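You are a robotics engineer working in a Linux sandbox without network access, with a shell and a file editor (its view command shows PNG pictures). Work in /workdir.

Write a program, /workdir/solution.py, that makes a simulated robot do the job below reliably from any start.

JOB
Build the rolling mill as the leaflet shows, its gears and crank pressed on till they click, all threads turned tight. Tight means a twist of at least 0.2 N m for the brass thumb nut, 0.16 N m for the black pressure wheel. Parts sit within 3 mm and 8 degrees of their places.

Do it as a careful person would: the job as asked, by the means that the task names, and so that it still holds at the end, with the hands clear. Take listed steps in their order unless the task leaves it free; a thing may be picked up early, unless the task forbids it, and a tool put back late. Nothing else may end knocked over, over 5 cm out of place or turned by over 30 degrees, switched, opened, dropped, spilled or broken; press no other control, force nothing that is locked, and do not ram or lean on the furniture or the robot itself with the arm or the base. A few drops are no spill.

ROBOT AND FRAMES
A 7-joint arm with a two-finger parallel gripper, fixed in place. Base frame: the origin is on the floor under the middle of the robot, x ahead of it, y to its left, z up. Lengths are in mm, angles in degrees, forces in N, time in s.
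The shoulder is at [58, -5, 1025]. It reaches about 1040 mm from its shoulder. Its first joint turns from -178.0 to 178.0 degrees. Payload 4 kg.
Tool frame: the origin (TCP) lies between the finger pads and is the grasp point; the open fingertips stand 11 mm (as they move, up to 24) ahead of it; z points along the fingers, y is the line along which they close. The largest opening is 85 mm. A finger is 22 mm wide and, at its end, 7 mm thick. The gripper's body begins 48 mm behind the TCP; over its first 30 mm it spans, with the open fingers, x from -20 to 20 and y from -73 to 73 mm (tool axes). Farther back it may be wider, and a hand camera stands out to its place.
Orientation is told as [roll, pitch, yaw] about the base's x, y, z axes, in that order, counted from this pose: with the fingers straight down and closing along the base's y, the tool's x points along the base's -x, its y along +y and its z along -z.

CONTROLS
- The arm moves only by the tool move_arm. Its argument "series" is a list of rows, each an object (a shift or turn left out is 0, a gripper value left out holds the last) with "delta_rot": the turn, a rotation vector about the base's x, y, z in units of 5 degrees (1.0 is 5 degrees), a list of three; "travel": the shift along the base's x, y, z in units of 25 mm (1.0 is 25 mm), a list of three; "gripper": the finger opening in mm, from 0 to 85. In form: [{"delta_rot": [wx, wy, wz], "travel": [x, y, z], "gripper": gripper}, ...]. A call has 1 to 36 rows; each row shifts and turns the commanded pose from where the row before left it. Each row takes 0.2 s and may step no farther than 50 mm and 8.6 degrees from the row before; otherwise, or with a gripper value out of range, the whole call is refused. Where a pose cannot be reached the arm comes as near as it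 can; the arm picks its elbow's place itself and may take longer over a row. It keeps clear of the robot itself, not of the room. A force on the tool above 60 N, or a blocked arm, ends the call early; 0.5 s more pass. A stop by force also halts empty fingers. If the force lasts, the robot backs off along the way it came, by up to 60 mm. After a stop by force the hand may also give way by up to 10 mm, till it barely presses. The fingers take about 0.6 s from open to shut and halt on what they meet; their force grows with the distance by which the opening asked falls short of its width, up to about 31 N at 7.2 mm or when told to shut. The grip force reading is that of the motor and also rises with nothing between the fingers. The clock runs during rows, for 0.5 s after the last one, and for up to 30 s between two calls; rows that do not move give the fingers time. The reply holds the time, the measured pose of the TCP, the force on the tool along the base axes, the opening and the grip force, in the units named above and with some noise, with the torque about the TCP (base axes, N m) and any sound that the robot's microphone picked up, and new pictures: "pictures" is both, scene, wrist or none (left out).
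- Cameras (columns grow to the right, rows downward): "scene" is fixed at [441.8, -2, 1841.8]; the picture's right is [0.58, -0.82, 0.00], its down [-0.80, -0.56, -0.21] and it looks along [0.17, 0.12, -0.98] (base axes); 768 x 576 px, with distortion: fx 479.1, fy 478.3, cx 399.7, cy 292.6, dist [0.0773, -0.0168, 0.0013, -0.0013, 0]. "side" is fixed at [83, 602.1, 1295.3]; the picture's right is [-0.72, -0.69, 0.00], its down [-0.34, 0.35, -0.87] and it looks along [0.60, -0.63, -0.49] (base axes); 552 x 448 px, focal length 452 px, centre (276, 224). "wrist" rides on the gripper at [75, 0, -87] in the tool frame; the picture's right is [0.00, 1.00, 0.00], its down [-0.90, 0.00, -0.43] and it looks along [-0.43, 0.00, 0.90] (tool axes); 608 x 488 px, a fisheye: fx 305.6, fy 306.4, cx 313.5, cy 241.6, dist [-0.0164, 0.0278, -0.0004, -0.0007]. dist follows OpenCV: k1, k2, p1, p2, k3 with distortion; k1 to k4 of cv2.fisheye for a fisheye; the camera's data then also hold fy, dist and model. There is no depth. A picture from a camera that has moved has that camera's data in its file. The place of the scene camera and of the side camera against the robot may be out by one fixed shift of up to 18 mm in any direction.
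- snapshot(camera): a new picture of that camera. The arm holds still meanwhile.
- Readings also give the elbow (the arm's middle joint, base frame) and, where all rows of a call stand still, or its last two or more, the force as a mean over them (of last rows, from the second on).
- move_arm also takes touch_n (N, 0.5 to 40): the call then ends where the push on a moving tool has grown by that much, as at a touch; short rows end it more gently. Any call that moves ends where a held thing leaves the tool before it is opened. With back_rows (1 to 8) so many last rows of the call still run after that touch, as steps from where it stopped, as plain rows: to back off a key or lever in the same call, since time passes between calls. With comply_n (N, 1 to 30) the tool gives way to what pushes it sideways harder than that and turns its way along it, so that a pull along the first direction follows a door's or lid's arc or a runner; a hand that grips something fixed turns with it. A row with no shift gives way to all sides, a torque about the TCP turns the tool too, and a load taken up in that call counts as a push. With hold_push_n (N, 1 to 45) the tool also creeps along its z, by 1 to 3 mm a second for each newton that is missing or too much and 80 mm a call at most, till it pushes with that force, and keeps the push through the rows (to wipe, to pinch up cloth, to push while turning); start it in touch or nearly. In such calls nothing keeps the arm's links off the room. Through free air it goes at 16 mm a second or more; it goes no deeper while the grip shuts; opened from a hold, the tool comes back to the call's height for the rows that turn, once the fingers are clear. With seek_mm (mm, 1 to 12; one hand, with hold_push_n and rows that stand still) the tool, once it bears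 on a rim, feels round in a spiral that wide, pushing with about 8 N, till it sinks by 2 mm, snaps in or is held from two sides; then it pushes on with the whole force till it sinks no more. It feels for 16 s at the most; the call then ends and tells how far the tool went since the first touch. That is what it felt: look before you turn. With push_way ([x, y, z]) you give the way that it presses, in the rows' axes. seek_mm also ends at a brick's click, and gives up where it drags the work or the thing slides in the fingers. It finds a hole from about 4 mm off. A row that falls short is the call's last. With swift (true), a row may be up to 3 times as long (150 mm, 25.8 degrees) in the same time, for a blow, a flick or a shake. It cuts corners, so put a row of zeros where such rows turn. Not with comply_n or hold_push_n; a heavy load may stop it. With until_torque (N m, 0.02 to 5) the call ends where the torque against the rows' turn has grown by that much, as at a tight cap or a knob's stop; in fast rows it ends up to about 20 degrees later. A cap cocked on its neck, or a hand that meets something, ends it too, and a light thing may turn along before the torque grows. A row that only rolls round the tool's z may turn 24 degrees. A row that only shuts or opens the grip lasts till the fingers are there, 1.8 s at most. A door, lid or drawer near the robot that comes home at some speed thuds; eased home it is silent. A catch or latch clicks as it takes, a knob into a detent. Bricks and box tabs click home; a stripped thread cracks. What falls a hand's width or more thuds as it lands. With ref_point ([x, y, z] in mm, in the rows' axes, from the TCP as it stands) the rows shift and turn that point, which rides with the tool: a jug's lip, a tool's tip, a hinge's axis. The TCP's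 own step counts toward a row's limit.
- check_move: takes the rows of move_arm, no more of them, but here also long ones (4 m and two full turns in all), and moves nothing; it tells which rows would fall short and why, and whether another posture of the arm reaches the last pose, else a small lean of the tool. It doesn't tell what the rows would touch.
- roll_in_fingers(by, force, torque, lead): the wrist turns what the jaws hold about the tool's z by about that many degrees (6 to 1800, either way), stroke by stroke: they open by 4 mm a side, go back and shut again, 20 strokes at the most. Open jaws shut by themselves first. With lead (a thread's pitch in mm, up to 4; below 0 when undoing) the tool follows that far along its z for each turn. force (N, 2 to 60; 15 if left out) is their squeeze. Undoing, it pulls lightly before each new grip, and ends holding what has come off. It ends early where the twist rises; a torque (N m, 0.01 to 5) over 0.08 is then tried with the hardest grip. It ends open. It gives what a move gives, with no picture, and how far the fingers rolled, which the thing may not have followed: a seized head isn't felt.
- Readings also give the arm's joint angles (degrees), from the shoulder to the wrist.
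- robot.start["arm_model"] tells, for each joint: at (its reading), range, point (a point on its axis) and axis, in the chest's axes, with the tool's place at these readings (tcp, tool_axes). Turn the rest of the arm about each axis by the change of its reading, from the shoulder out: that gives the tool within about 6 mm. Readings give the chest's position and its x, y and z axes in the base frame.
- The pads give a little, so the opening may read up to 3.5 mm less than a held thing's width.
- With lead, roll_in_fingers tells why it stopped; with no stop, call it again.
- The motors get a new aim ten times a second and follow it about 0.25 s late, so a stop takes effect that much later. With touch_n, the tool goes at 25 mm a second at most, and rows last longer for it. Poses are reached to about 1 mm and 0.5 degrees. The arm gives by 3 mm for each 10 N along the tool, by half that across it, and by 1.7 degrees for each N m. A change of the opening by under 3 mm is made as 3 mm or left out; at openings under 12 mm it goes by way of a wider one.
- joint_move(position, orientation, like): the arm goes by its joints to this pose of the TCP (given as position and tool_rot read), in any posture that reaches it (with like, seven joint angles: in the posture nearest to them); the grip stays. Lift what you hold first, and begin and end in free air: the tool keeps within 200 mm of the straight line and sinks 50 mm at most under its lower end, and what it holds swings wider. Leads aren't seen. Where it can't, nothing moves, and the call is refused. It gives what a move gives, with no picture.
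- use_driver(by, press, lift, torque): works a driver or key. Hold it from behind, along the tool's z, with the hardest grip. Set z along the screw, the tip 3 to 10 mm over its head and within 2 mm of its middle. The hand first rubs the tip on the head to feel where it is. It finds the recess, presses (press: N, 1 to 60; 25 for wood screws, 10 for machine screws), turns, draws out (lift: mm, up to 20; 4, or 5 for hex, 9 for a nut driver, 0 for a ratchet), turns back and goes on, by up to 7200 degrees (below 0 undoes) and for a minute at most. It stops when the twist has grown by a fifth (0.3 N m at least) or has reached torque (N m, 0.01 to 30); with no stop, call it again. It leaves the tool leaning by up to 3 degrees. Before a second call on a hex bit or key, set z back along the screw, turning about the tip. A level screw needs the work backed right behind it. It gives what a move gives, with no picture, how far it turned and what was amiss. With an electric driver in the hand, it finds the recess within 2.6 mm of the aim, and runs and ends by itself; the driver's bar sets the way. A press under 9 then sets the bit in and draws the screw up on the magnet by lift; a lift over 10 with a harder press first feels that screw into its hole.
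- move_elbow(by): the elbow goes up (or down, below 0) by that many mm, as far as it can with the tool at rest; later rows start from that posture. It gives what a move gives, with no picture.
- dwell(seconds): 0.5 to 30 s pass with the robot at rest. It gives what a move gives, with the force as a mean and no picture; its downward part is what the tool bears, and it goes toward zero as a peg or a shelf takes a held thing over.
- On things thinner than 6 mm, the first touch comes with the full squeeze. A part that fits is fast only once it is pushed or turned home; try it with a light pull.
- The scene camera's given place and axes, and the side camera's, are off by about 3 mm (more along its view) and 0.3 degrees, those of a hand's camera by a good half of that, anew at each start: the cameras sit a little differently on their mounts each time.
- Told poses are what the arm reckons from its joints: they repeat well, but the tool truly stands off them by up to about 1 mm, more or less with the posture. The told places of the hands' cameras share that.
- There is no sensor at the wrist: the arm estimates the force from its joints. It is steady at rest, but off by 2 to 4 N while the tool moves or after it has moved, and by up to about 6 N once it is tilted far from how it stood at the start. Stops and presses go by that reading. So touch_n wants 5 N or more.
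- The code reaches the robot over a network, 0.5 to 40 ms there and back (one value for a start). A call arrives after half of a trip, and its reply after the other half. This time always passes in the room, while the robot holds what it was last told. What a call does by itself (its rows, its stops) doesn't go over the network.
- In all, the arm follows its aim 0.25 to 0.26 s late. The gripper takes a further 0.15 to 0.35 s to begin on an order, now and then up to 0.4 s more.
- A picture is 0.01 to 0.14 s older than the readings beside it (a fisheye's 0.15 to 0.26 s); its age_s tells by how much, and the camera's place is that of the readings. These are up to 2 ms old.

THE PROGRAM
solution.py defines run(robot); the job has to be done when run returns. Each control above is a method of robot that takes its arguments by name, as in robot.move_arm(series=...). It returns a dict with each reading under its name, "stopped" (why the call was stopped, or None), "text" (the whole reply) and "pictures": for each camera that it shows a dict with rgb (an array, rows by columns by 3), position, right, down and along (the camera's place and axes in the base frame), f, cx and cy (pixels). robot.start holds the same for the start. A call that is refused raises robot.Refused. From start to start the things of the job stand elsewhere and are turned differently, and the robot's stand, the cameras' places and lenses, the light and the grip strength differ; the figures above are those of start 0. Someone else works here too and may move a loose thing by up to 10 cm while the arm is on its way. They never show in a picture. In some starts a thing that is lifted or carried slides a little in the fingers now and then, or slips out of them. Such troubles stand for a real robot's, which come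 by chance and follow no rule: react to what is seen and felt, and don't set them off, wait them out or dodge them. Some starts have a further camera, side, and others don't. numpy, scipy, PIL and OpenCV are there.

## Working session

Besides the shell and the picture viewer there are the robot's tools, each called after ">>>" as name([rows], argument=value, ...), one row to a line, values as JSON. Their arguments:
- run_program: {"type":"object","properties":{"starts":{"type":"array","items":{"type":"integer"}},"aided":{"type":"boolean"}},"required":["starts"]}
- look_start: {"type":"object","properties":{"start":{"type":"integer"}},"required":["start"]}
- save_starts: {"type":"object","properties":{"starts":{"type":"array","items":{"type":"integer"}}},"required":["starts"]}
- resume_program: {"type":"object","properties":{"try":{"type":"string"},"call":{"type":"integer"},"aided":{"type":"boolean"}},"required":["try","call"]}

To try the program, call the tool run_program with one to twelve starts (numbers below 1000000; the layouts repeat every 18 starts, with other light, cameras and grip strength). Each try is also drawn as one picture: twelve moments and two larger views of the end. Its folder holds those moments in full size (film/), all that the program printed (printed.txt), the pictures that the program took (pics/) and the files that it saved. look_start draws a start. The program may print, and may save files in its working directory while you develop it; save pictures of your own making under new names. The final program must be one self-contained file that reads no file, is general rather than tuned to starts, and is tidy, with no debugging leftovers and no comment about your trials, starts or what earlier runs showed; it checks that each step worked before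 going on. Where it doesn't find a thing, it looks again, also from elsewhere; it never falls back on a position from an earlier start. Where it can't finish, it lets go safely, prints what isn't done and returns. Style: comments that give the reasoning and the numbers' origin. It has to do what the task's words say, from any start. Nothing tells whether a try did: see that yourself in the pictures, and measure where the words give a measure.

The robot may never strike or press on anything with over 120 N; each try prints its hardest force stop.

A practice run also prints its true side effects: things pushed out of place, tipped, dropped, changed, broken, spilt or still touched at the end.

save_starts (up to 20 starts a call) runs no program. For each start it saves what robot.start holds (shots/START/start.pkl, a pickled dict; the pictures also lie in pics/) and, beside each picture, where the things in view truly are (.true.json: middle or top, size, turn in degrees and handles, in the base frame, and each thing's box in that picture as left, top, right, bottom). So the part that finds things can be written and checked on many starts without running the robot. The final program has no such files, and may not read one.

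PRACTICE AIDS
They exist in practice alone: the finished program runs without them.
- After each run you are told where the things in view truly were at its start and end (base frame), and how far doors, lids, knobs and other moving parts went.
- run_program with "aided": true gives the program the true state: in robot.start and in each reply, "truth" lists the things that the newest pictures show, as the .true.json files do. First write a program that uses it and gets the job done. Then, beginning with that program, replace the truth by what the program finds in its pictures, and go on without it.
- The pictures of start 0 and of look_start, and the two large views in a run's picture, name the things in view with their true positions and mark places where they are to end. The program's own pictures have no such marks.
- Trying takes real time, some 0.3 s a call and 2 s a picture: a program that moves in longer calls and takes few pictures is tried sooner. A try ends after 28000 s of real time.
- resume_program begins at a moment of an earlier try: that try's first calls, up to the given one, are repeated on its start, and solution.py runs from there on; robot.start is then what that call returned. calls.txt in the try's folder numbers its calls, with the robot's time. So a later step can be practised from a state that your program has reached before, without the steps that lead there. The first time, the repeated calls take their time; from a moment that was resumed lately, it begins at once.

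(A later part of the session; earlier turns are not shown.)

```bash
cd /workdir; cat src/00_head.py src/10_geom.py src/20_shapes.py src/25_parts.py
```

```text
"""Builds the rolling mill of the leaflet."""
import collections
import copy
import functools
import itertools
import re

import cv2
import numpy as np
from scipy import ndimage
from scipy.spatial import KDTree
from scipy.spatial.transform import Rotation

# ---------------------------------------------------------------- geometry
# A pose is a 4 x 4 matrix; lengths are in mm and angles in degrees.

X, Y, Z = np.eye(3)
inv = np.linalg.inv


def norm(v):
    return np.linalg.norm(v, axis=-1)


def unit(v):
    v = np.asarray(v, float)
    return v / (np.linalg.norm(v, axis=-1, keepdims=True) + 1e-12)


def wrap(angle, period=360.0):
    return (angle + period / 2) % period - period / 2


def shift(*v):
    pose = np.eye(4)
    pose[:3, 3] = np.ravel(v)
    return pose


def turn(axis, angle=1.0):
    pose = np.eye(4)
    pose[:3, :3] = cv2.Rodrigues(np.radians(angle) * np.asarray(axis, float))[0]
    return pose


def apply(pose, points):
    return np.asarray(points, float) @ pose[:3, :3].T + pose[:3, 3]


def at(pose, point):
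    """The same orientation at another place."""
    pose = pose.copy()
    pose[:3, 3] = point
    return pose


def turn_between(a, b):
    """The rotation vector (base axes) that takes pose a's axes to pose b's."""
    return Rotation.from_matrix(b[:3, :3] @ a[:3, :3].T).as_rotvec(degrees=True)


def heading(v):
    return np.degrees(np.arctan2(v[1], v[0]))


def angle_between(a, b):
    return np.degrees(np.arccos(np.clip(unit(a) @ unit(b), -1, 1)))


def nudge(pose, x):
    """The pose shifted by x[:3] and turned about its origin by x[3:], in the outer axes."""
    return at(turn(x[3:6]) @ pose, pose[:3, 3] + x[:3])


def between(a, b, part):
    return nudge(a, part * np.r_[b[:3, 3] - a[:3, 3], turn_between(a, b)])


def spaced(lo, hi, step):
    count = max(1, int(round(abs(hi - lo) / step)))
    return lo + (hi - lo) * (np.arange(count) + 0.5) / count


class Box:
    """An axis-parallel box given by its three ranges; a number h stands for (-h, h)."""

    def __init__(self, *ranges):
        self.lo, self.hi = np.array([sorted(r) if np.ndim(r) else (-r, r) for r in ranges], float).T

    def distance(self, points):
        q = np.abs(points - (self.lo + self.hi) / 2) - (self.hi - self.lo) / 2
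        return np.maximum(np.maximum(q[..., 0], q[..., 1]), q[..., 2])

    def edges(self, step):
        """Rows of a point on an edge and the edge's direction there."""
        rows = []
        for i, j, k in ((0, 1, 2), (1, 2, 0), (2, 0, 1)):
            along = spaced(self.lo[i], self.hi[i], step)
            for a, b in itertools.product((self.lo, self.hi), repeat=2):
                row = np.zeros((len(along), 6))
                row[:, i], row[:, j], row[:, k], row[:, 3 + i] = along, a[j], b[k], 1
                rows.append(row)
        return rows

    def outline(self, eye, step):
        return []


class Round:
    """A cylinder or cone about a line through centre, along a coordinate axis from lo to hi."""

    def __init__(self, axis, lo, hi, radius, end_radius=None, centre=(0, 0, 0)):
        self.axis, self.centre, self.ends = axis, np.array(centre, float), (lo, hi)
        self.radii = (radius, radius if end_radius is None else end_radius)

    def distance(self, points):
        i = int(np.argmax(self.axis))
        q = points - self.centre
        h, r = q[..., i], np.hypot(q[..., i - 1], q[..., i - 2])
        return np.maximum(np.maximum(self.ends[0] - h, h - self.ends[1]),
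                          r - np.interp(h, self.ends, self.radii))

    def edges(self, step):
        rows = []
        a, b = np.roll(self.axis, 1), np.roll(self.axis, 2)
        for h, r in zip(self.ends, self.radii):
            t = spaced(0, 2 * np.pi, min(step / r, 0.5))[:, None]
            out = np.cos(t) * a + np.sin(t) * b
            rows.append(np.hstack([self.centre + h * self.axis + r * out, np.cross(self.axis, out)]))
        return rows

    def line(self, out, step):
        """The straight line on the mantle that lies in the direction out."""
        h = spaced(*self.ends, step)[:, None]
        way = unit(np.diff(self.ends) * self.axis + np.diff(self.radii) * out)
        points = self.centre + h * self.axis + np.interp(h, self.ends, self.radii) * out
        return np.hstack([points, np.broadcast_to(way, points.shape)])

    def outline(self, eye, step):
        q = eye - self.centre
        q = q - (q @ self.axis) * self.axis
        c = min(1.0, np.mean(self.radii) / (norm(q) + 1e-9))
        side = np.sqrt(1 - c * c) * np.cross(self.axis, unit(q))
        return [self.line(c * unit(q) + s * side, step) for s in (-1, 1)]


class Shape:
    """A thing's form: the union of solids less the cuts."""

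    def __init__(self, solids, cuts=(), step=1.5):
        self.solids, self.cuts, self.step = list(solids), list(cuts), step
        rows = [e for piece in self.solids + self.cuts for e in piece.edges(step)]
        rows += [cut.line(s * np.roll(cut.axis, 1), step)
                 for cut in self.cuts if isinstance(cut, Round) for s in (-1, 1)]
        rows = np.vstack(rows)
        # A true edge has neither none, half nor all of a small ring round it in the material.
        a = unit(np.cross(rows[:, 3:], np.eye(3)[np.argmin(np.abs(rows[:, 3:]), 1)]))
        b = np.cross(rows[:, 3:], a)
        filled = sum(self.distance(rows[:, :3] + 0.2 * (np.cos(t) * a + np.sin(t) * b)) < 0
                     for t in spaced(0, 2 * np.pi, np.pi / 4))
        self.edges = rows[filled % 4 != 0]
        self.points = self.edges[:, :3]
        self.hulls = [np.vstack(solid.edges(step))[:, :3] for solid in self.solids]
        self.lo, self.hi = self.points.min(0), self.points.max(0)
        self.middle = (self.lo + self.hi) / 2
        self.radius = norm(self.points - self.middle).max()

    def distance(self, points):
        """Below 0 inside; outside, never more than the true distance."""
        d = np.minimum.reduce([solid.distance(points) for solid in self.solids])
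        return np.maximum.reduce([d] + [-cut.distance(points) + 0.01 for cut in self.cuts])

    def core(self):
        """Points well inside the material."""
        points = np.array(list(itertools.product(*[spaced(a, b, 2.5) for a, b in zip(self.lo, self.hi)])))
        depths = -self.distance(points)
        points = points[depths > min(2, 0.7 * depths.max())]
        return np.random.default_rng(0).permutation(points)[:300]

    def hides(self, points, eye):
        """Which of the points the shape hides from the eye (all in its own axes)."""
        way = unit(eye - points)
        end = np.minimum(norm(eye - points) - 25, norm(points - self.middle) + self.radius)
        gone = np.full(len(points), 0.8)
        hidden = np.zeros(len(points), bool)
        live = np.arange(len(points))
        while len(live):
            d = self.distance(points[live] + gone[live, None] * way[live])
            hidden[live] = d < -0.1
            gone[live] += np.maximum(d, 0.7 + 0.1 * gone[live])
            live = live[~hidden[live] & (gone[live] < end[live])]
        return hidden

    def seen_edges(self, eye):
        rows = np.vstack([self.edges] + [e for s in self.solids for e in s.outline(eye, self.step)])
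        rows = rows[self.distance(rows[:, :3]) > -0.1]
        return rows[~self.hides(rows[:, :3], eye)]


def gap(a, pose_a, b, pose_b, enough=30.0):
    """About the least distance between two shapes, or enough if it is more."""
    least = enough
    for one, other, change in ((a, b, inv(pose_b) @ pose_a), (b, a, inv(pose_a) @ pose_b)):
        points = apply(change, one.points)
        points = points[((points > other.lo - enough) & (points < other.hi + enough)).all(1)]
        if len(points):
            least = min(least, other.distance(points).min())
    return least


# ---------------------------------------------------------------- the hand

def tip_reach(opening):
    """How far the fingertips stand ahead of the TCP: they swing on links 57.5 mm long."""
    return np.sqrt(57.5 ** 2 - (opening / 2 - 5.7) ** 2) - 33


def pads(opening):
    tip = tip_reach(opening)
    return [Box(11, (s * opening / 2, s * (opening / 2 + 7)), (tip - 37.5, tip)) for s in (-1, 1)]


HANDS = {}


def hand_shape(opening, margin=0.0):
    """The gripper, wrist and camera in tool axes, from the data sheet and side views."""
    key = round(opening), margin
    if key not in HANDS:
        half, tip = key[0] / 2, tip_reach(key[0])
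        boxes = pads(key[0])
        for s in (-1, 1):
            boxes += [Box(8, (s * half, s * (half + 12)), (tip - 38, tip - 4)),
                      Box(13.5, (s * (half + 1), s * (half + 18)), (tip - 45, tip - 31)),
                      Box(19.5, (s * (half + 1), s * (half + 32)), (tip - 58, tip - 38)),
                      Box(19.5, (0, s * (half / 2 + 52)), (-72, min(tip - 58, -47)))]
        boxes += [Box(20, 73, (-95, -62)), Box(31, 42, (-100, -66)),
                  Box((62, 100), 15, (-118, -82)), Box((-62, -30), 20, (-125, -85)),
                  Box((30, 85), 46, (-172, -140))]
        for box in boxes:
            box.lo, box.hi = box.lo - margin, box.hi + margin
        HANDS[key] = Shape(boxes + [Round(Z, -350, -92, 40)], step=5)
        HANDS[key].corners = np.array([corner for box in boxes
                                       for corner in itertools.product(*zip(box.lo, box.hi))])
    return HANDS[key]


# The hand with all the space that its fingers pass through as they open or shut.
BUSY_HAND = Shape(hand_shape(85).solids + [Box(11, 50, (-48, tip_reach(40))), Box(11, 28, (-48, tip_reach(11)))], step=5)


# ---------------------------------------------------------------- the kit
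# Sizes are measured in the hand camera's pictures. The mill's axes: x runs along the rollers
# toward the crank, y from the front to the back, z up from the table top.

SIDES = (-1, 1)
SLOT, STUD, PEG = 42.0, 35.0, 45.0      # the slots' x, the studs' y, the table pegs' y
SILL, PEDESTAL, TOP = 33.8, 60.8, 112.0


def frame_shape():
    solids, cuts = [Box(65.5, 61.6, (1, 16.2))], []
    for s in SIDES:
        column = (s * 31.4, s * 52.6)
        solids += [Box(column, 43.6, (16.2, TOP)), Box(23.7, (s * 38.4, s * 51.6), (16.2, PEDESTAL)),
                   Round(Z, TOP, 124.7, 3.05, centre=(s * SLOT, -s * STUD, 0)),
                   Round(Z, TOP, 136.7, 3.7, centre=(s * SLOT, s * STUD, 0))]
        solids += [Round(Z, PEDESTAL, 71.3, 2.3, centre=(t * 12, s * PEG, 0)) for t in SIDES]
        cuts += [Box((s * 33.7, s * 50.3), 15.1, (SILL, TOP)), Box(column, 11.45, (SILL, TOP))]
    return Shape(solids, cuts, step=2)


def block_shape(height, *notches):
    return Shape([Box(7.5, 14.4, (0, height))],
                 [Round(X, -7.5, 7.5, 7.2, centre=(0, 0, z)) for z in notches])


def roller_shape(*more):
    return Shape([Round(X, -29.3, 29.3, 17), Round(X, -54, -29.3, 6.8), Round(X, 29.3, 55, 6.8),
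                  Round(X, 55, 68, 5.2), *more])


def resting_on(pose, shape):
    """The pose raised or lowered so that the shape touches the level z = 0."""
    return shift(0, 0, -apply(pose, shape.points)[:, 2].min()) @ pose


class Kind:
    """A sort of thing: its form and colour, how many the kit has and how it may lie.

    The first of its rests is the way it is laid out, in its wooden stand if it has one; the
    others, turned by the given falls, are how it can come to lie once it has tipped over.
    """

    sharpness = 0.75    # the usual share of matched edges in a near picture

    def __init__(self, name, count, colour, shape, axis=None, half_turn=False, stand=None, falls=()):
        self.name, self.count, self.colour, self.shape = name, count, colour, shape
        self.axis, self.stand = axis, stand
        self.family = {RED: BLACK, STEEL: BLACK, BRASS: BRONZE}.get(colour, colour)     # colours that blend
        self.twins = [np.eye(4)] + [turn(Z, 180)] * half_turn
        self.rests = [shift(0, 0, -stand.lo[2] if stand else 0)] + [resting_on(fall, shape) for fall in falls]

    def turned(self, a, b):
        """The angle between two of its poses, leaving out the turns that make no difference."""
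        if self.axis is None:
            return min(norm(turn_between(a @ twin, b)) for twin in self.twins)
        return min(angle_between((a @ twin)[:3, :3] @ self.axis, b[:3, :3] @ self.axis) for twin in self.twins)

    def yaws(self, rest, step):
        """The turns about the vertical under which it looks different."""
        if self.axis is not None and abs(rest[2, :3] @ self.axis) > 0.99:
            return [0.0]
        return np.arange(0, 180 if len(self.twins) > 1 and abs(rest[2, 2]) > 0.99 else 360, step)


FRAME = frame_shape()
FITTINGS = Shape([solid for solid in FRAME.solids if isinstance(solid, Round)]      # the frame's bare steel
                 + [Round(Z, 16, 21, 6, centre=(s * 55.4, t * 53, 0)) for s in SIDES for t in SIDES])
GREEN, RED, BLACK, STEEL, BRASS, BRONZE, GLARE, WOOD, OTHER = range(9)
AS_IS, ON_FACE, ON_END, OVER = np.eye(4), turn(Y, 90), turn(X, 90), turn(X, 180)
GEAR = Shape([Round(X, -6.1, 6.1, 17.2)], [Round(X, -6.1, 6.1, 5.5)])
POCKET = Shape([Box(26, 20, (-22.2, -17)), Box(11, 15, (-17, -10))], step=4)
CRADLE = Shape([Box(46, 36, (-22, -17))] + [Box((s * 17, s * 27), 20, (-17, -12)) for s in SIDES], step=4)

LOWER = Kind("lower bearing", 2, BRONZE, block_shape(20, 20), None, True, falls=(ON_FACE, ON_END, OVER))
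UPPER = Kind("upper bearing", 2, BRONZE, block_shape(20, 0), None, True, falls=(ON_FACE, ON_END, OVER))
SPACER = Kind("spacer", 2, BLACK, block_shape(35, 0, 35), None, True, falls=(ON_FACE, ON_END))
LONG = Kind("long roller", 1, STEEL, roller_shape(Round(X, 68, 85.5, 3.8)), X, stand=CRADLE, falls=(AS_IS,))
SHORT = Kind("short roller", 1, STEEL, roller_shape(), X, stand=CRADLE, falls=(AS_IS,))
TABLE = Kind("steel table", 2, STEEL, Shape(
    [Box(22, 21.9, (0, 10))], [Round(Z, 0, 10, 3.3, centre=(s * 12, 0, 0)) for s in SIDES]), None, True)
PLATE = Kind("top plate", 1, GREEN, Shape(
    [Box(53, 44, (0, 9)), Round(Z, 9, 18.8, 13), Round(Z, 18.8, 36, 3.2)],
    [Round(Z, 0, 9, 4.1, centre=(s * SLOT, t * STUD, 0)) for s in SIDES for t in (-1, 0, 1)]), None, True)
NUT = Kind("thumb nut", 2, BRASS, Shape([Round(Z, 5, 16, 12.2), Round(Z, 0, 5, 7.3)], [Round(Z, 0, 16, 4)]), Z,
           falls=(ON_FACE, turn(Y, 45), OVER))
WHEEL = Kind("pressure wheel", 2, BLACK, Shape(
    [Round(Z, 0, 12, 3.7), Round(Z, 12, 22.5, 7.6), Round(Z, 22.5, 30, 17.9), Round(Z, 30, 44.4, 12.8)]), Z,
    falls=(turn(Y, 108), turn(Y, 58), OVER))
TEE = Kind("centre gear", 1, STEEL, Shape(
    [Round(Z, 0, 8, 24), Round(Z, 8, 38.7, 8), Round(X, -26, 26, 3.4, centre=(0, 0, 31.6))]), None, True,
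    falls=(turn(X, 118), turn(X, 118) @ turn(Z, 19), turn(X, 118) @ turn(Z, -19), OVER))
BLACK_GEAR = Kind("black gear", 1, BLACK, GEAR, X, True, stand=POCKET, falls=(ON_FACE, AS_IS))
BRASS_GEAR = Kind("brass gear", 1, BRASS, GEAR, X, True, stand=POCKET, falls=(ON_FACE, AS_IS))
CRANK = Kind("crank", 1, RED, Shape(
    [Round(Z, 0, 15, 9.9), Box((0, 46), 6, (0, 4.6)), Round(Z, 4.6, 36, 7.8, centre=(39, 0, 0)),
     Round(Z, 36, 44, 7.8, 5.9, centre=(39, 0, 0))],
    [Round(Z, 0, 15, 4.6)]), falls=(turn(X, 90), turn(X, -90), turn(Y, 215)))
BLOCK = Kind("wooden block", 1, WOOD, Shape(
    [Box(55, 18, (0, 16))], [Round(Z, 3, 16, 4.2, centre=(s * 32, 0, 0)) for s in SIDES]), None, True)
TRAY = Kind("gears' tray", 1, WOOD, Shape([Box(41.6, 19.6, (0, 5.5))] + [
    Box((x + s * 6.7, x + s * 10.9), 14.8, (5.5, 12.4)) for x in (-25, 25) for s in SIDES]), None, True)
PATCH = Kind("patch of colour", 0, OTHER, Shape([Round(Z, -10, 15, 18)]))
# The models have no teeth, so from close by fewer of their edges match.
WHEEL.sharpness = TEE.sharpness = BLACK_GEAR.sharpness = BRASS_GEAR.sharpness = 0.4
PARTS = (LOWER, UPPER, SPACER, LONG, SHORT, TABLE, PLATE, NUT, WHEEL, TEE, BLACK_GEAR, BRASS_GEAR, CRANK)


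class Thing:
    def __init__(self, kind, pose):
        self.kind, self.shape, self.pose = kind, kind.shape, pose
        self.loose = True           # not yet built in
        self.examined = False       # seen close by from several sides, as it now lies

    @property
    def middle(self):
        return apply(self.pose, self.shape.middle)

    def is_at(self, pose, slack, play=np.zeros(3)):
        """Whether it is within slack mm of a pose, or of the straight way from there along play."""
        off = (self.pose - pose)[:3, 3]
        off = off - np.clip(off @ unit(play), 0, norm(play)) * unit(play)
        return norm(off) < slack and self.kind.turned(self.pose, pose) < 7
```

```bash
cd /workdir; cat src/30_view.py src/40_arm.py
```

```text
# ---------------------------------------------------------------- pictures

class View:
    """One picture with its camera. For the hand's camera also the tool's pose and opening."""

    def __init__(self, picture, tool=None, opening=None):
        self.rgb = np.ascontiguousarray(picture["rgb"])
        self.f = np.array([picture["f"], picture.get("fy", picture["f"])])
        self.centre = np.array([picture["cx"], picture["cy"]])
        self.dist = np.array(picture.get("dist", np.zeros(5)), float)
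        self.fisheye = picture.get("model") == "fisheye"
        self.told = shift(picture["position"])
        axes = np.array([picture["right"], picture["down"], picture["along"]]).T
        self.told[:3, :3] = Rotation.from_matrix(axes).as_matrix()
        self.pose, self.tool, self.opening = self.told, tool, opening
        # The root evens out light and shade, so that edges count alike in both.
        soft = cv2.GaussianBlur(self.rgb.astype(np.float32), (0, 0), 0.7)
        self.image = np.sqrt((soft + 6) / np.percentile(soft, 70)).astype(np.float32)

    @property
    def eye(self):
        return self.pose[:3, 3]

    def edge_maps(self):
        """For eight directions, how clearly an edge runs across each within a pixel (0 to 1)."""
        gx, gy = (cv2.Sobel(self.image, cv2.CV_32F, *order) / 8 for order in ((1, 0), (0, 1)))
        slope = np.array([norm(gx * np.cos(t) + gy * np.sin(t)) for t in np.arange(8) * np.pi / 8])
        clear = np.clip((slope - np.roll(slope, 4, 0) - 0.012) / 0.04, 0, 1).astype(np.float32)
        return np.array([cv2.GaussianBlur(cv2.dilate(m, np.ones((3, 3))), (0, 0), 0.7) for m in clear])

    def lens(self, q):
        """The pixels of points given in the camera's axes (OpenCV's two lens models)."""
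        x, y, z, k = q[..., 0], q[..., 1], q[..., 2], self.dist
        if self.fisheye:
            r = np.hypot(x, y) + 1e-9
            t = np.arctan2(r, z)
            t2 = t * t
            gain = t * (1 + t2 * (k[0] + t2 * (k[1] + t2 * (k[2] + t2 * k[3])))) / r
            u, v = x * gain, y * gain
        else:
            x, y = x / np.maximum(z, 1), y / np.maximum(z, 1)
            r2 = np.minimum(x * x + y * y, 1.5)
            gain = 1 + r2 * (k[0] + r2 * (k[1] + r2 * k[4]))
            u = x * gain + 2 * k[2] * x * y + k[3] * (r2 + 2 * x * x)
            v = y * gain + 2 * k[3] * x * y + k[2] * (r2 + 2 * y * y)
        return np.stack([u, v], -1) * self.f + self.centre

    def project(self, points):
        return self.lens(apply(inv(self.pose), points))

    def rays(self, pixels):
        matrix = np.array([[self.f[0], 0, self.centre[0]], [0, self.f[1], self.centre[1]], [0, 0, 1]])
        undo = cv2.fisheye.undistortPoints if self.fisheye else cv2.undistortPoints
        flat = undo(np.array(pixels, float).reshape(-1, 1, 2), matrix, self.dist)[:, 0]
        rays = unit(np.c_[flat, np.ones(len(flat))] @ self.pose[:3, :3].T)
        return rays.reshape(np.shape(pixels)[:-1] + (3,))

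    def on_level(self, pixels, z):
        rays = self.rays(pixels)
        return self.eye + rays * (z - self.eye[2]) / rays[..., 2:]

    def within(self, pixels, border=4):
        size = np.array(self.rgb.shape[1::-1])
        inside = ((pixels > border) & (pixels < size - 1 - border)).all(-1)
        # The fisheye's corners are black.
        return inside & (norm((pixels - self.centre) / self.f) < 1.1) if self.fisheye else inside

    def cover(self, shape, pose):
        """The mask of the pixels that a shape covers, its cuts included."""
        mask = np.zeros(self.rgb.shape[:2], np.uint8)
        for hull in shape.hulls:
            q = apply(inv(self.pose) @ pose, hull)
            q = q[q[:, 2] > 20]
            if len(q) > 2:
                corners = cv2.convexHull(np.round(self.lens(q) * 8).astype(np.int32))
                cv2.fillConvexPoly(mask, corners, 1, shift=3)
        return mask > 0

    def open_pixels(self):
        """The mask of the pixels that show the room rather than the hand or the lens's rim."""
        mask = self.within(np.indices(self.rgb.shape[:2])[::-1].transpose(1, 2, 0))
        return mask if self.tool is None else mask & ~self.cover(hand_shape(self.opening, 1.0), self.tool)

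    def marked(self, mask, points):
        """A mask's values where the points appear."""
        pixels = np.clip(np.round(self.project(points)).astype(int), 0, np.array(mask.shape[::-1]) - 1)
        return mask[pixels[..., 1], pixels[..., 0]]


def grow(mask, by):
    return cv2.dilate(mask.astype(np.uint8), np.ones((2 * by + 1, 2 * by + 1))) > 0


def sample(image, pixels):
    """The image's values at pixels of any array shape."""
    flat = np.asarray(pixels, np.float32).reshape(-1, 2)
    # OpenCV takes maps of under 32768 a side.
    grid = np.resize(flat, (len(flat) // 1024 + 1, 1024, 2))
    values = cv2.remap(image, grid, None, cv2.INTER_LINEAR, borderMode=cv2.BORDER_REPLICATE)
    return values.reshape((-1,) + image.shape[2:])[:len(flat)].reshape(pixels.shape[:-1] + image.shape[2:])


def visible_edges(view, shape, pose, others=()):
    """The edge rows (own axes) of a shape that neither it, the hand nor the others hide."""
    return in_sight(view, shape, pose, shape.seen_edges(apply(inv(pose), view.eye)), others)


def in_sight(view, shape, pose, rows, others):
    """Those of a shape's points that are in the picture and behind neither the hand nor the others."""
    rows = rows[view.within(view.project(apply(pose, rows[:, :3])))]
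    if view.tool is not None and not view.marked(view.open_pixels, apply(pose, rows[:, :3])).all():
        others = [(hand_shape(view.opening, 1.0), view.tool), *others]
    middle = apply(pose, shape.middle)
    for other, place in others:
        aside = norm(np.cross(apply(place, other.middle) - middle, unit(view.eye - middle)))
        if aside < shape.radius + other.radius:
            back = inv(place)
            rows = rows[~other.hides(apply(back @ pose, rows[:, :3]), apply(back, view.eye))]
    return rows


def edge_pixels(view, rows, local):
    """Pixels and pixel normals of edge rows, given the shape's pose in the camera's axes."""
    pixels = view.lens(apply(local, rows[:, :3]))
    way = unit(view.lens(apply(local, rows[:, :3] + 0.2 * rows[:, 3:])) - pixels)
    return pixels, way[:, ::-1] * [1, -1]


def nearest_edges(view, pixels, normals, reach):
    """How far along each normal the picture's edge lies (px), and how clear it is (0 to 1)."""
    steps = np.arange(-reach - 1.5, reach + 1.6, 0.5)
    line = pixels[:, None] + steps[:, None] * normals[:, None]
    side = (normals[:, ::-1] * [1, -1])[:, None]
    left, mid, right = (sample(view.image, line + s * side) for s in (-1, 0, 1))
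    profile = (left + mid + right) / 3
    # An edge that crosses the line aslant belongs to something else.
    slope = norm(profile[:, 2:] - profile[:, :-2])
    clear = slope - 0.5 * norm(left - right)[:, 1:-1]
    a, b, c = slope[:, :-2], slope[:, 1:-1], slope[:, 2:]
    # Wood grain and sensor noise stay under a slope of 0.015; a part's edges have 0.03 and more.
    strength = np.clip(clear[:, 1:-1] - 0.012, 0, None) * ((b >= a) & (b > c))
    best = np.argmax(np.sqrt(strength) * np.exp(-(steps[2:-2] / reach) ** 2), 1)
    pick = np.arange(len(best)), best
    offset = steps[2:-2][best] + 0.25 * (a - c)[pick] / np.minimum((a - 2 * b + c)[pick], -1e-6)
    return np.clip(offset, -reach - 1, reach + 1), np.minimum(strength[pick] / 0.03, 1)


def fit_edges(terms, spread, reaches=(4, 3, 2, 1.5, 1.5), start=None):
    """The parameters that lay model edges on the pictures' edges, and the share that then match.

    Each term is (view, edge rows, function from the parameters to the pose in the camera's axes).
    spread tells how far each parameter is expected to be from 0; one with 0 stays fixed.
    """
    spread = np.asarray(spread, float)
    free = np.flatnonzero(spread)
    x = np.zeros(len(spread)) if start is None else np.array(start, float)
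    terms = [term for term in terms if len(term[1]) >= 8]
    if not terms:
        return x, 0.0
    for reach in reaches:
        slopes, misses, weights = [], [], []
        for view, rows, local in terms:
            pixels, normals = edge_pixels(view, rows, local(x))
            miss, weight = nearest_edges(view, pixels, normals, reach)
            moved = [view.lens(apply(local(x + 0.01 * e), rows[:, :3])) for e in np.eye(len(x))[free]]
            slopes.append(((np.reshape(moved, (-1,) + pixels.shape) - pixels) * normals).sum(2).T / 0.01)
            misses.append(miss)
            weights.append(weight)
        slope, miss, weight = np.vstack(slopes), np.hstack(misses), np.hstack(weights)
        step, prior = np.zeros(len(free)), 1 / spread[free] ** 2
        for _ in range(5):
            w = weight / (1 + ((miss - slope @ step) / (0.35 * reach)) ** 2)
            step = np.linalg.solve(slope.T @ (w[:, None] * slope) + np.diag(prior),
                                   slope.T @ (w * miss) - prior * x[free])
        x[free] += step
    return x, float(np.mean(weight * (np.abs(miss - slope @ step) < 1)))


def fit_pose(views, shape, pose, spread, others=(), reaches=(4, 3, 2, 1.5, 1.5)):
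    """A shape's pose refined in the views (spread as for nudge), and the share of matched edges."""
    terms = [(view, visible_edges(view, shape, pose, others),
              lambda x, back=inv(view.pose): back @ nudge(pose, x)) for view in views]
    x, score = fit_edges(terms, spread, reaches)
    return nudge(pose, x), score


def search(view, shape, poses, reach, mask=None):
    """Each pose slid level by up to reach mm to where its edges in the mask match best, best first."""
    found = []
    for pose in poses:
        rows = shape.seen_edges(apply(inv(pose), view.eye))
        rows = rows[view.marked(view.open_pixels if mask is None else mask, apply(pose, rows[:, :3]))]
        if len(rows) < 25:
            continue
        pixels, normals = edge_pixels(view, rows[::len(rows) // 200 + 1], inv(view.pose) @ pose)
        middle = apply(pose, shape.middle)
        most = int(reach * view.f[0] / norm(middle - view.eye)) + 1
        steps = np.arange(-most, most + 1, most // 14 + 1)
        way = np.round(np.arctan2(normals[:, 1], normals[:, 0]) * 8 / np.pi).astype(int) % 8
        column, row = np.round(pixels).astype(int).T[..., None, None]
        _, height, width = view.edge_maps.shape
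        match = view.edge_maps[way[:, None, None], np.clip(row + steps[:, None], 0, height - 1),
                               np.clip(column + steps, 0, width - 1)].mean(0)
        best = steps[list(np.unravel_index(match.argmax(), match.shape))][::-1]
        found.append((match.max(), shift(view.on_level(view.project(middle) + best, middle[2]) - middle) @ pose))
    return [pose for _, pose in sorted(found, key=lambda entry: -entry[0])]


# ---------------------------------------------------------------- the arm

FINGERS_DOWN = np.diag([-1.0, 1.0, -1.0, 1.0])


class Trouble(Exception):
    """A step did not go as it should."""


def lean_to(way):
    """The least turn that takes straight down to the given direction."""
    return turn(unit(np.cross(-Z, way)), angle_between(-Z, way))


class Arm:
    """The robot's controls in terms of poses, with a model of what the arm can reach."""

    def __init__(self, robot):
        self.robot = robot
        start, model = robot.start, robot.start["arm_model"]
        joints = np.array(model["point"])
        self.shoulder = np.array(start["chest position"]) + [joints[0][0], joints[0][1], joints[1][2]]
        self.upper, self.fore = norm(joints[3] - joints[1]), norm(joints[5] - joints[3])
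        self.hand = norm(model["tcp"] - joints[5])
        self.sounds = []
        self.read(start)
        self.mount = inv(self.pose) @ View(start["pictures"]["wrist"]).told     # the camera in tool axes
        self.aim, self.readings = self.pose.copy(), 1

    def read(self, reply):
        self.reply, self.opening = reply, reply["opening"]
        self.pose = shift(reply["position"])
        self.pose[:3, :3] = Rotation.from_euler("xyz", reply["tool_rot"], degrees=True).as_matrix()
        self.pose = self.pose @ FINGERS_DOWN
        self.force = np.array(reply.get("mean force", reply["wrist_force"]), float)
        self.sounds += re.findall("snap|click|thud|crack", reply["text"])
        return reply

    @property
    def place(self):
        return self.pose[:3, 3]

    def empty(self):
        """Whether the fingers have lost what they held; no part is gripped at under 12 mm."""
        return self.opening < 5 or "left the tool" in self.reply["text"]

    def clicked(self):
        return "snap" in self.sounds or "click" in self.sounds

    def posture(self, poses):
        """With the elbow up: the wrist's distance from the shoulder, its bend and its roll."""
        x, y, z, place = np.moveaxis(poses[..., :3, :], -1, 0)
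        line = place - self.hand * z - self.shoulder
        span, side = norm(line), unit(np.cross(Z, line))
        cosine = np.clip((self.upper ** 2 + span ** 2 - self.fore ** 2) / (2 * self.upper * span), -1, 1)[..., None]
        fore = unit(line - self.upper * unit(cosine * line + np.sqrt(1 - cosine ** 2) * np.cross(line, side)))
        # Where the fingers point above the forearm's line, the wrist bends the other way.
        way = np.sign((np.cross(fore, z) * side).sum(-1))
        bend = way * np.degrees(np.arccos(np.clip((fore * z).sum(-1), -1, 1)))
        return span, bend, np.degrees(np.arctan2((fore * y).sum(-1), (fore * x).sum(-1)))

    def strain(self, poses):
        """0 for a comfortable pose, rising toward the joints' ends, infinite beyond them.

        Past 130 degrees of roll the arm swings its elbow out sideways, and a wrist that is
        nearly straight has to spin fast, so both are avoided.
        """
        span, bend, roll = self.posture(poses)
        slack = self.upper + self.fore - span
        strain = sum(np.maximum(0, excess) for excess in (
            (25 - slack) / 10, (bend - 100) / 10, (abs(roll) - 115) / 8, (330 - span) / 30))
        return np.where((slack < 4) | (span < 270) | (bend < 12) | (bend > 113) | (abs(roll) > 140), np.inf, strain)

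    def facing(self, point):
        return heading(np.asarray(point)[:2] - self.shoulder[:2])

    def stance(self, point, lean=0.0, spin=0.0):
        """A tool pose: the fingers lean away from the robot; at spin 0 the camera is beyond them."""
        return (shift(point) @ turn(Z, self.facing(point)) @ turn(Y, -lean)
                @ turn(Z, 180 + spin) @ FINGERS_DOWN)

    def spin(self, pose):
        """The tool's turn about its z, counted so that it has no jump within the wrist's range."""
        yaw = heading((inv(lean_to(pose[:3, 2])) @ pose)[:3, 0])
        wrist = self.facing(pose[:3, 3] - self.hand * pose[:3, 2])
        return wrist + wrap(yaw - wrist)

    def sweep(self, a, b, via=()):
        """Poses from a to b, by way of some places, that keep the wrist's roll off its stop."""
        spins, corners = (self.spin(a), self.spin(b)), np.array([a[:3, 3], *via, b[:3, 3]])
        lengths = np.r_[0, np.cumsum(norm(np.diff(corners, axis=0)))]
        swing = abs(spins[1] - spins[0]) + angle_between(a[:3, 2], b[:3, 2])
        count = int(max(lengths[-1] / 44, swing / 8)) + 1
        poses = []
        for part in np.arange(1, count + 1) / count:
            place = [np.interp(part * lengths[-1], lengths, column) for column in corners.T]
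            poses.append(shift(place) @ lean_to((1 - part) * a[:3, 2] + part * b[:3, 2])
                         @ turn(Z, 180 + np.interp(part, (0, 1), spins)) @ FINGERS_DOWN)
        return poses

    def move(self, *poses, grip=None, pace=45.0, rest=0, picture=False, **options):
        """Goes through the poses in straight lines, pace mm a row. Returns why it stopped, or None."""
        rows, last = [], self.aim
        for pose in poses or [self.aim]:
            way, rot = pose[:3, 3] - last[:3, 3], turn_between(last, pose)
            if pose is not (poses or [pose])[-1] and norm(way) + norm(rot) < 0.5:
                continue
            count = int(max(norm(way) / pace, norm(rot) / 8.4)) + 1
            rows += [{"travel": (way / count / 25).tolist(), "delta_rot": (rot / count / 5).tolist()}
                     for _ in range(count)]
            last = pose
        rows += [{"travel": [0, 0, 0]} for _ in range(rest)]
        if grip is not None:
            rows[0]["gripper"] = float(np.clip(grip, 0, 85))
        moved = norm(last[:3, 3] - self.aim[:3, 3]) > 1.5
        while rows:
            series, rows = rows[:36], rows[36:]
            shown = {"pictures": "wrist"} if picture and not rows else {}
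            reply = self.read(self.robot.move_arm(series=series, **shown, **options))
            stopped = reply["stopped"] or ("out of reach" if "out of reach" in reply["text"] else None)
            if stopped or "hold_push_n" in options:
                self.lose_aim()
                return stopped
        # The tool lands about 0.3 mm off the commanded pose, which is not told: a running mean
        # of the readings since the last stop finds it.
        self.aim = last.copy()
        if moved and rest and not options:
            self.readings += 1
            self.aim = between(self.aim, self.pose, 1 / min(self.readings, 6))
        return None

    def lose_aim(self):
        self.aim, self.readings = self.pose.copy(), 0

    def go(self, *poses, **options):
        """A move through free air."""
        stopped = self.move(*poses, **options)
        if stopped:
            raise Trouble(f"a move ended early: {stopped}")

    def feel(self, pose):
        """Goes toward a pose till the tool touches something, and returns by how much it fell short.
        The force estimate jumps as the arm sets off, so a touch only counts when it repeats."""
        way, short = unit(pose[:3, 3] - self.place), np.inf
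        while True:
            stopped = self.move(pose, touch_n=7, rest=2)
            before, short = short, (pose[:3, 3] - self.place) @ way
            if not stopped or "left the tool" in stopped or not 2 < short < before - 1.5:
                return short
            self.move(shift(-4 * way) @ self.aim)

    def look(self, *poses, **options):
        """Moves, comes to rest and takes a picture with the hand's camera."""
        self.go(*poses, rest=3, picture=True, **options)
        view = View(self.reply["pictures"]["wrist"], self.pose, self.opening)
        view.pose = self.pose @ self.mount
        return view

    def within_reach(self, pose):
        """The pose with the fingers leaned outward as far as it takes to reach it."""
        axis = unit(np.cross(pose[:3, 3] - self.shoulder, Z))
        for lean in range(60):
            leaning = nudge(pose, np.r_[0, 0, 0, lean * axis])
            span, bend, _ = self.posture(leaning)
            if span < self.upper + self.fore - 4 and bend < 114:
                break
        return leaning

    def roll(self, by, **options):
        """Turns what is between the fingers. Returns how far they rolled and why they stopped."""
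        reply = self.read(self.robot.roll_in_fingers(by=by, **options))
        self.lose_aim()
        return reply["fingers rolled"], reply["stopped"] or ""

    def rise_and_untwist(self, height):
        """Goes straight up or down to a height and turns the wrist back toward mid-range."""
        raised = at(self.aim, [*self.aim[:2, 3], height])
        roll = 0.8 * self.reply["joint angles"][6]
        self.go(*[raised @ turn(Z, roll * part) for part in np.linspace(0, 1, 5)])

    def unwind(self, point):
        """Takes up the posture that the model assumes, elbow up and wrist mid-range, at a point."""
        self.rise_and_untwist(point[2])
        pose = self.stance(point)
        self.go(*self.sweep(self.aim, pose))
        if abs(self.reply["joint angles"][2]) > 25:
            angles = Rotation.from_matrix((pose @ FINGERS_DOWN)[:3, :3]).as_euler("xyz", degrees=True)
            self.read(self.robot.joint_move(position=pose[:3, 3].tolist(), orientation=angles.tolist(),
                                            like=[float(self.facing(point)), 15, 0, 85, 0, 80, 0]))
            self.lose_aim()
```

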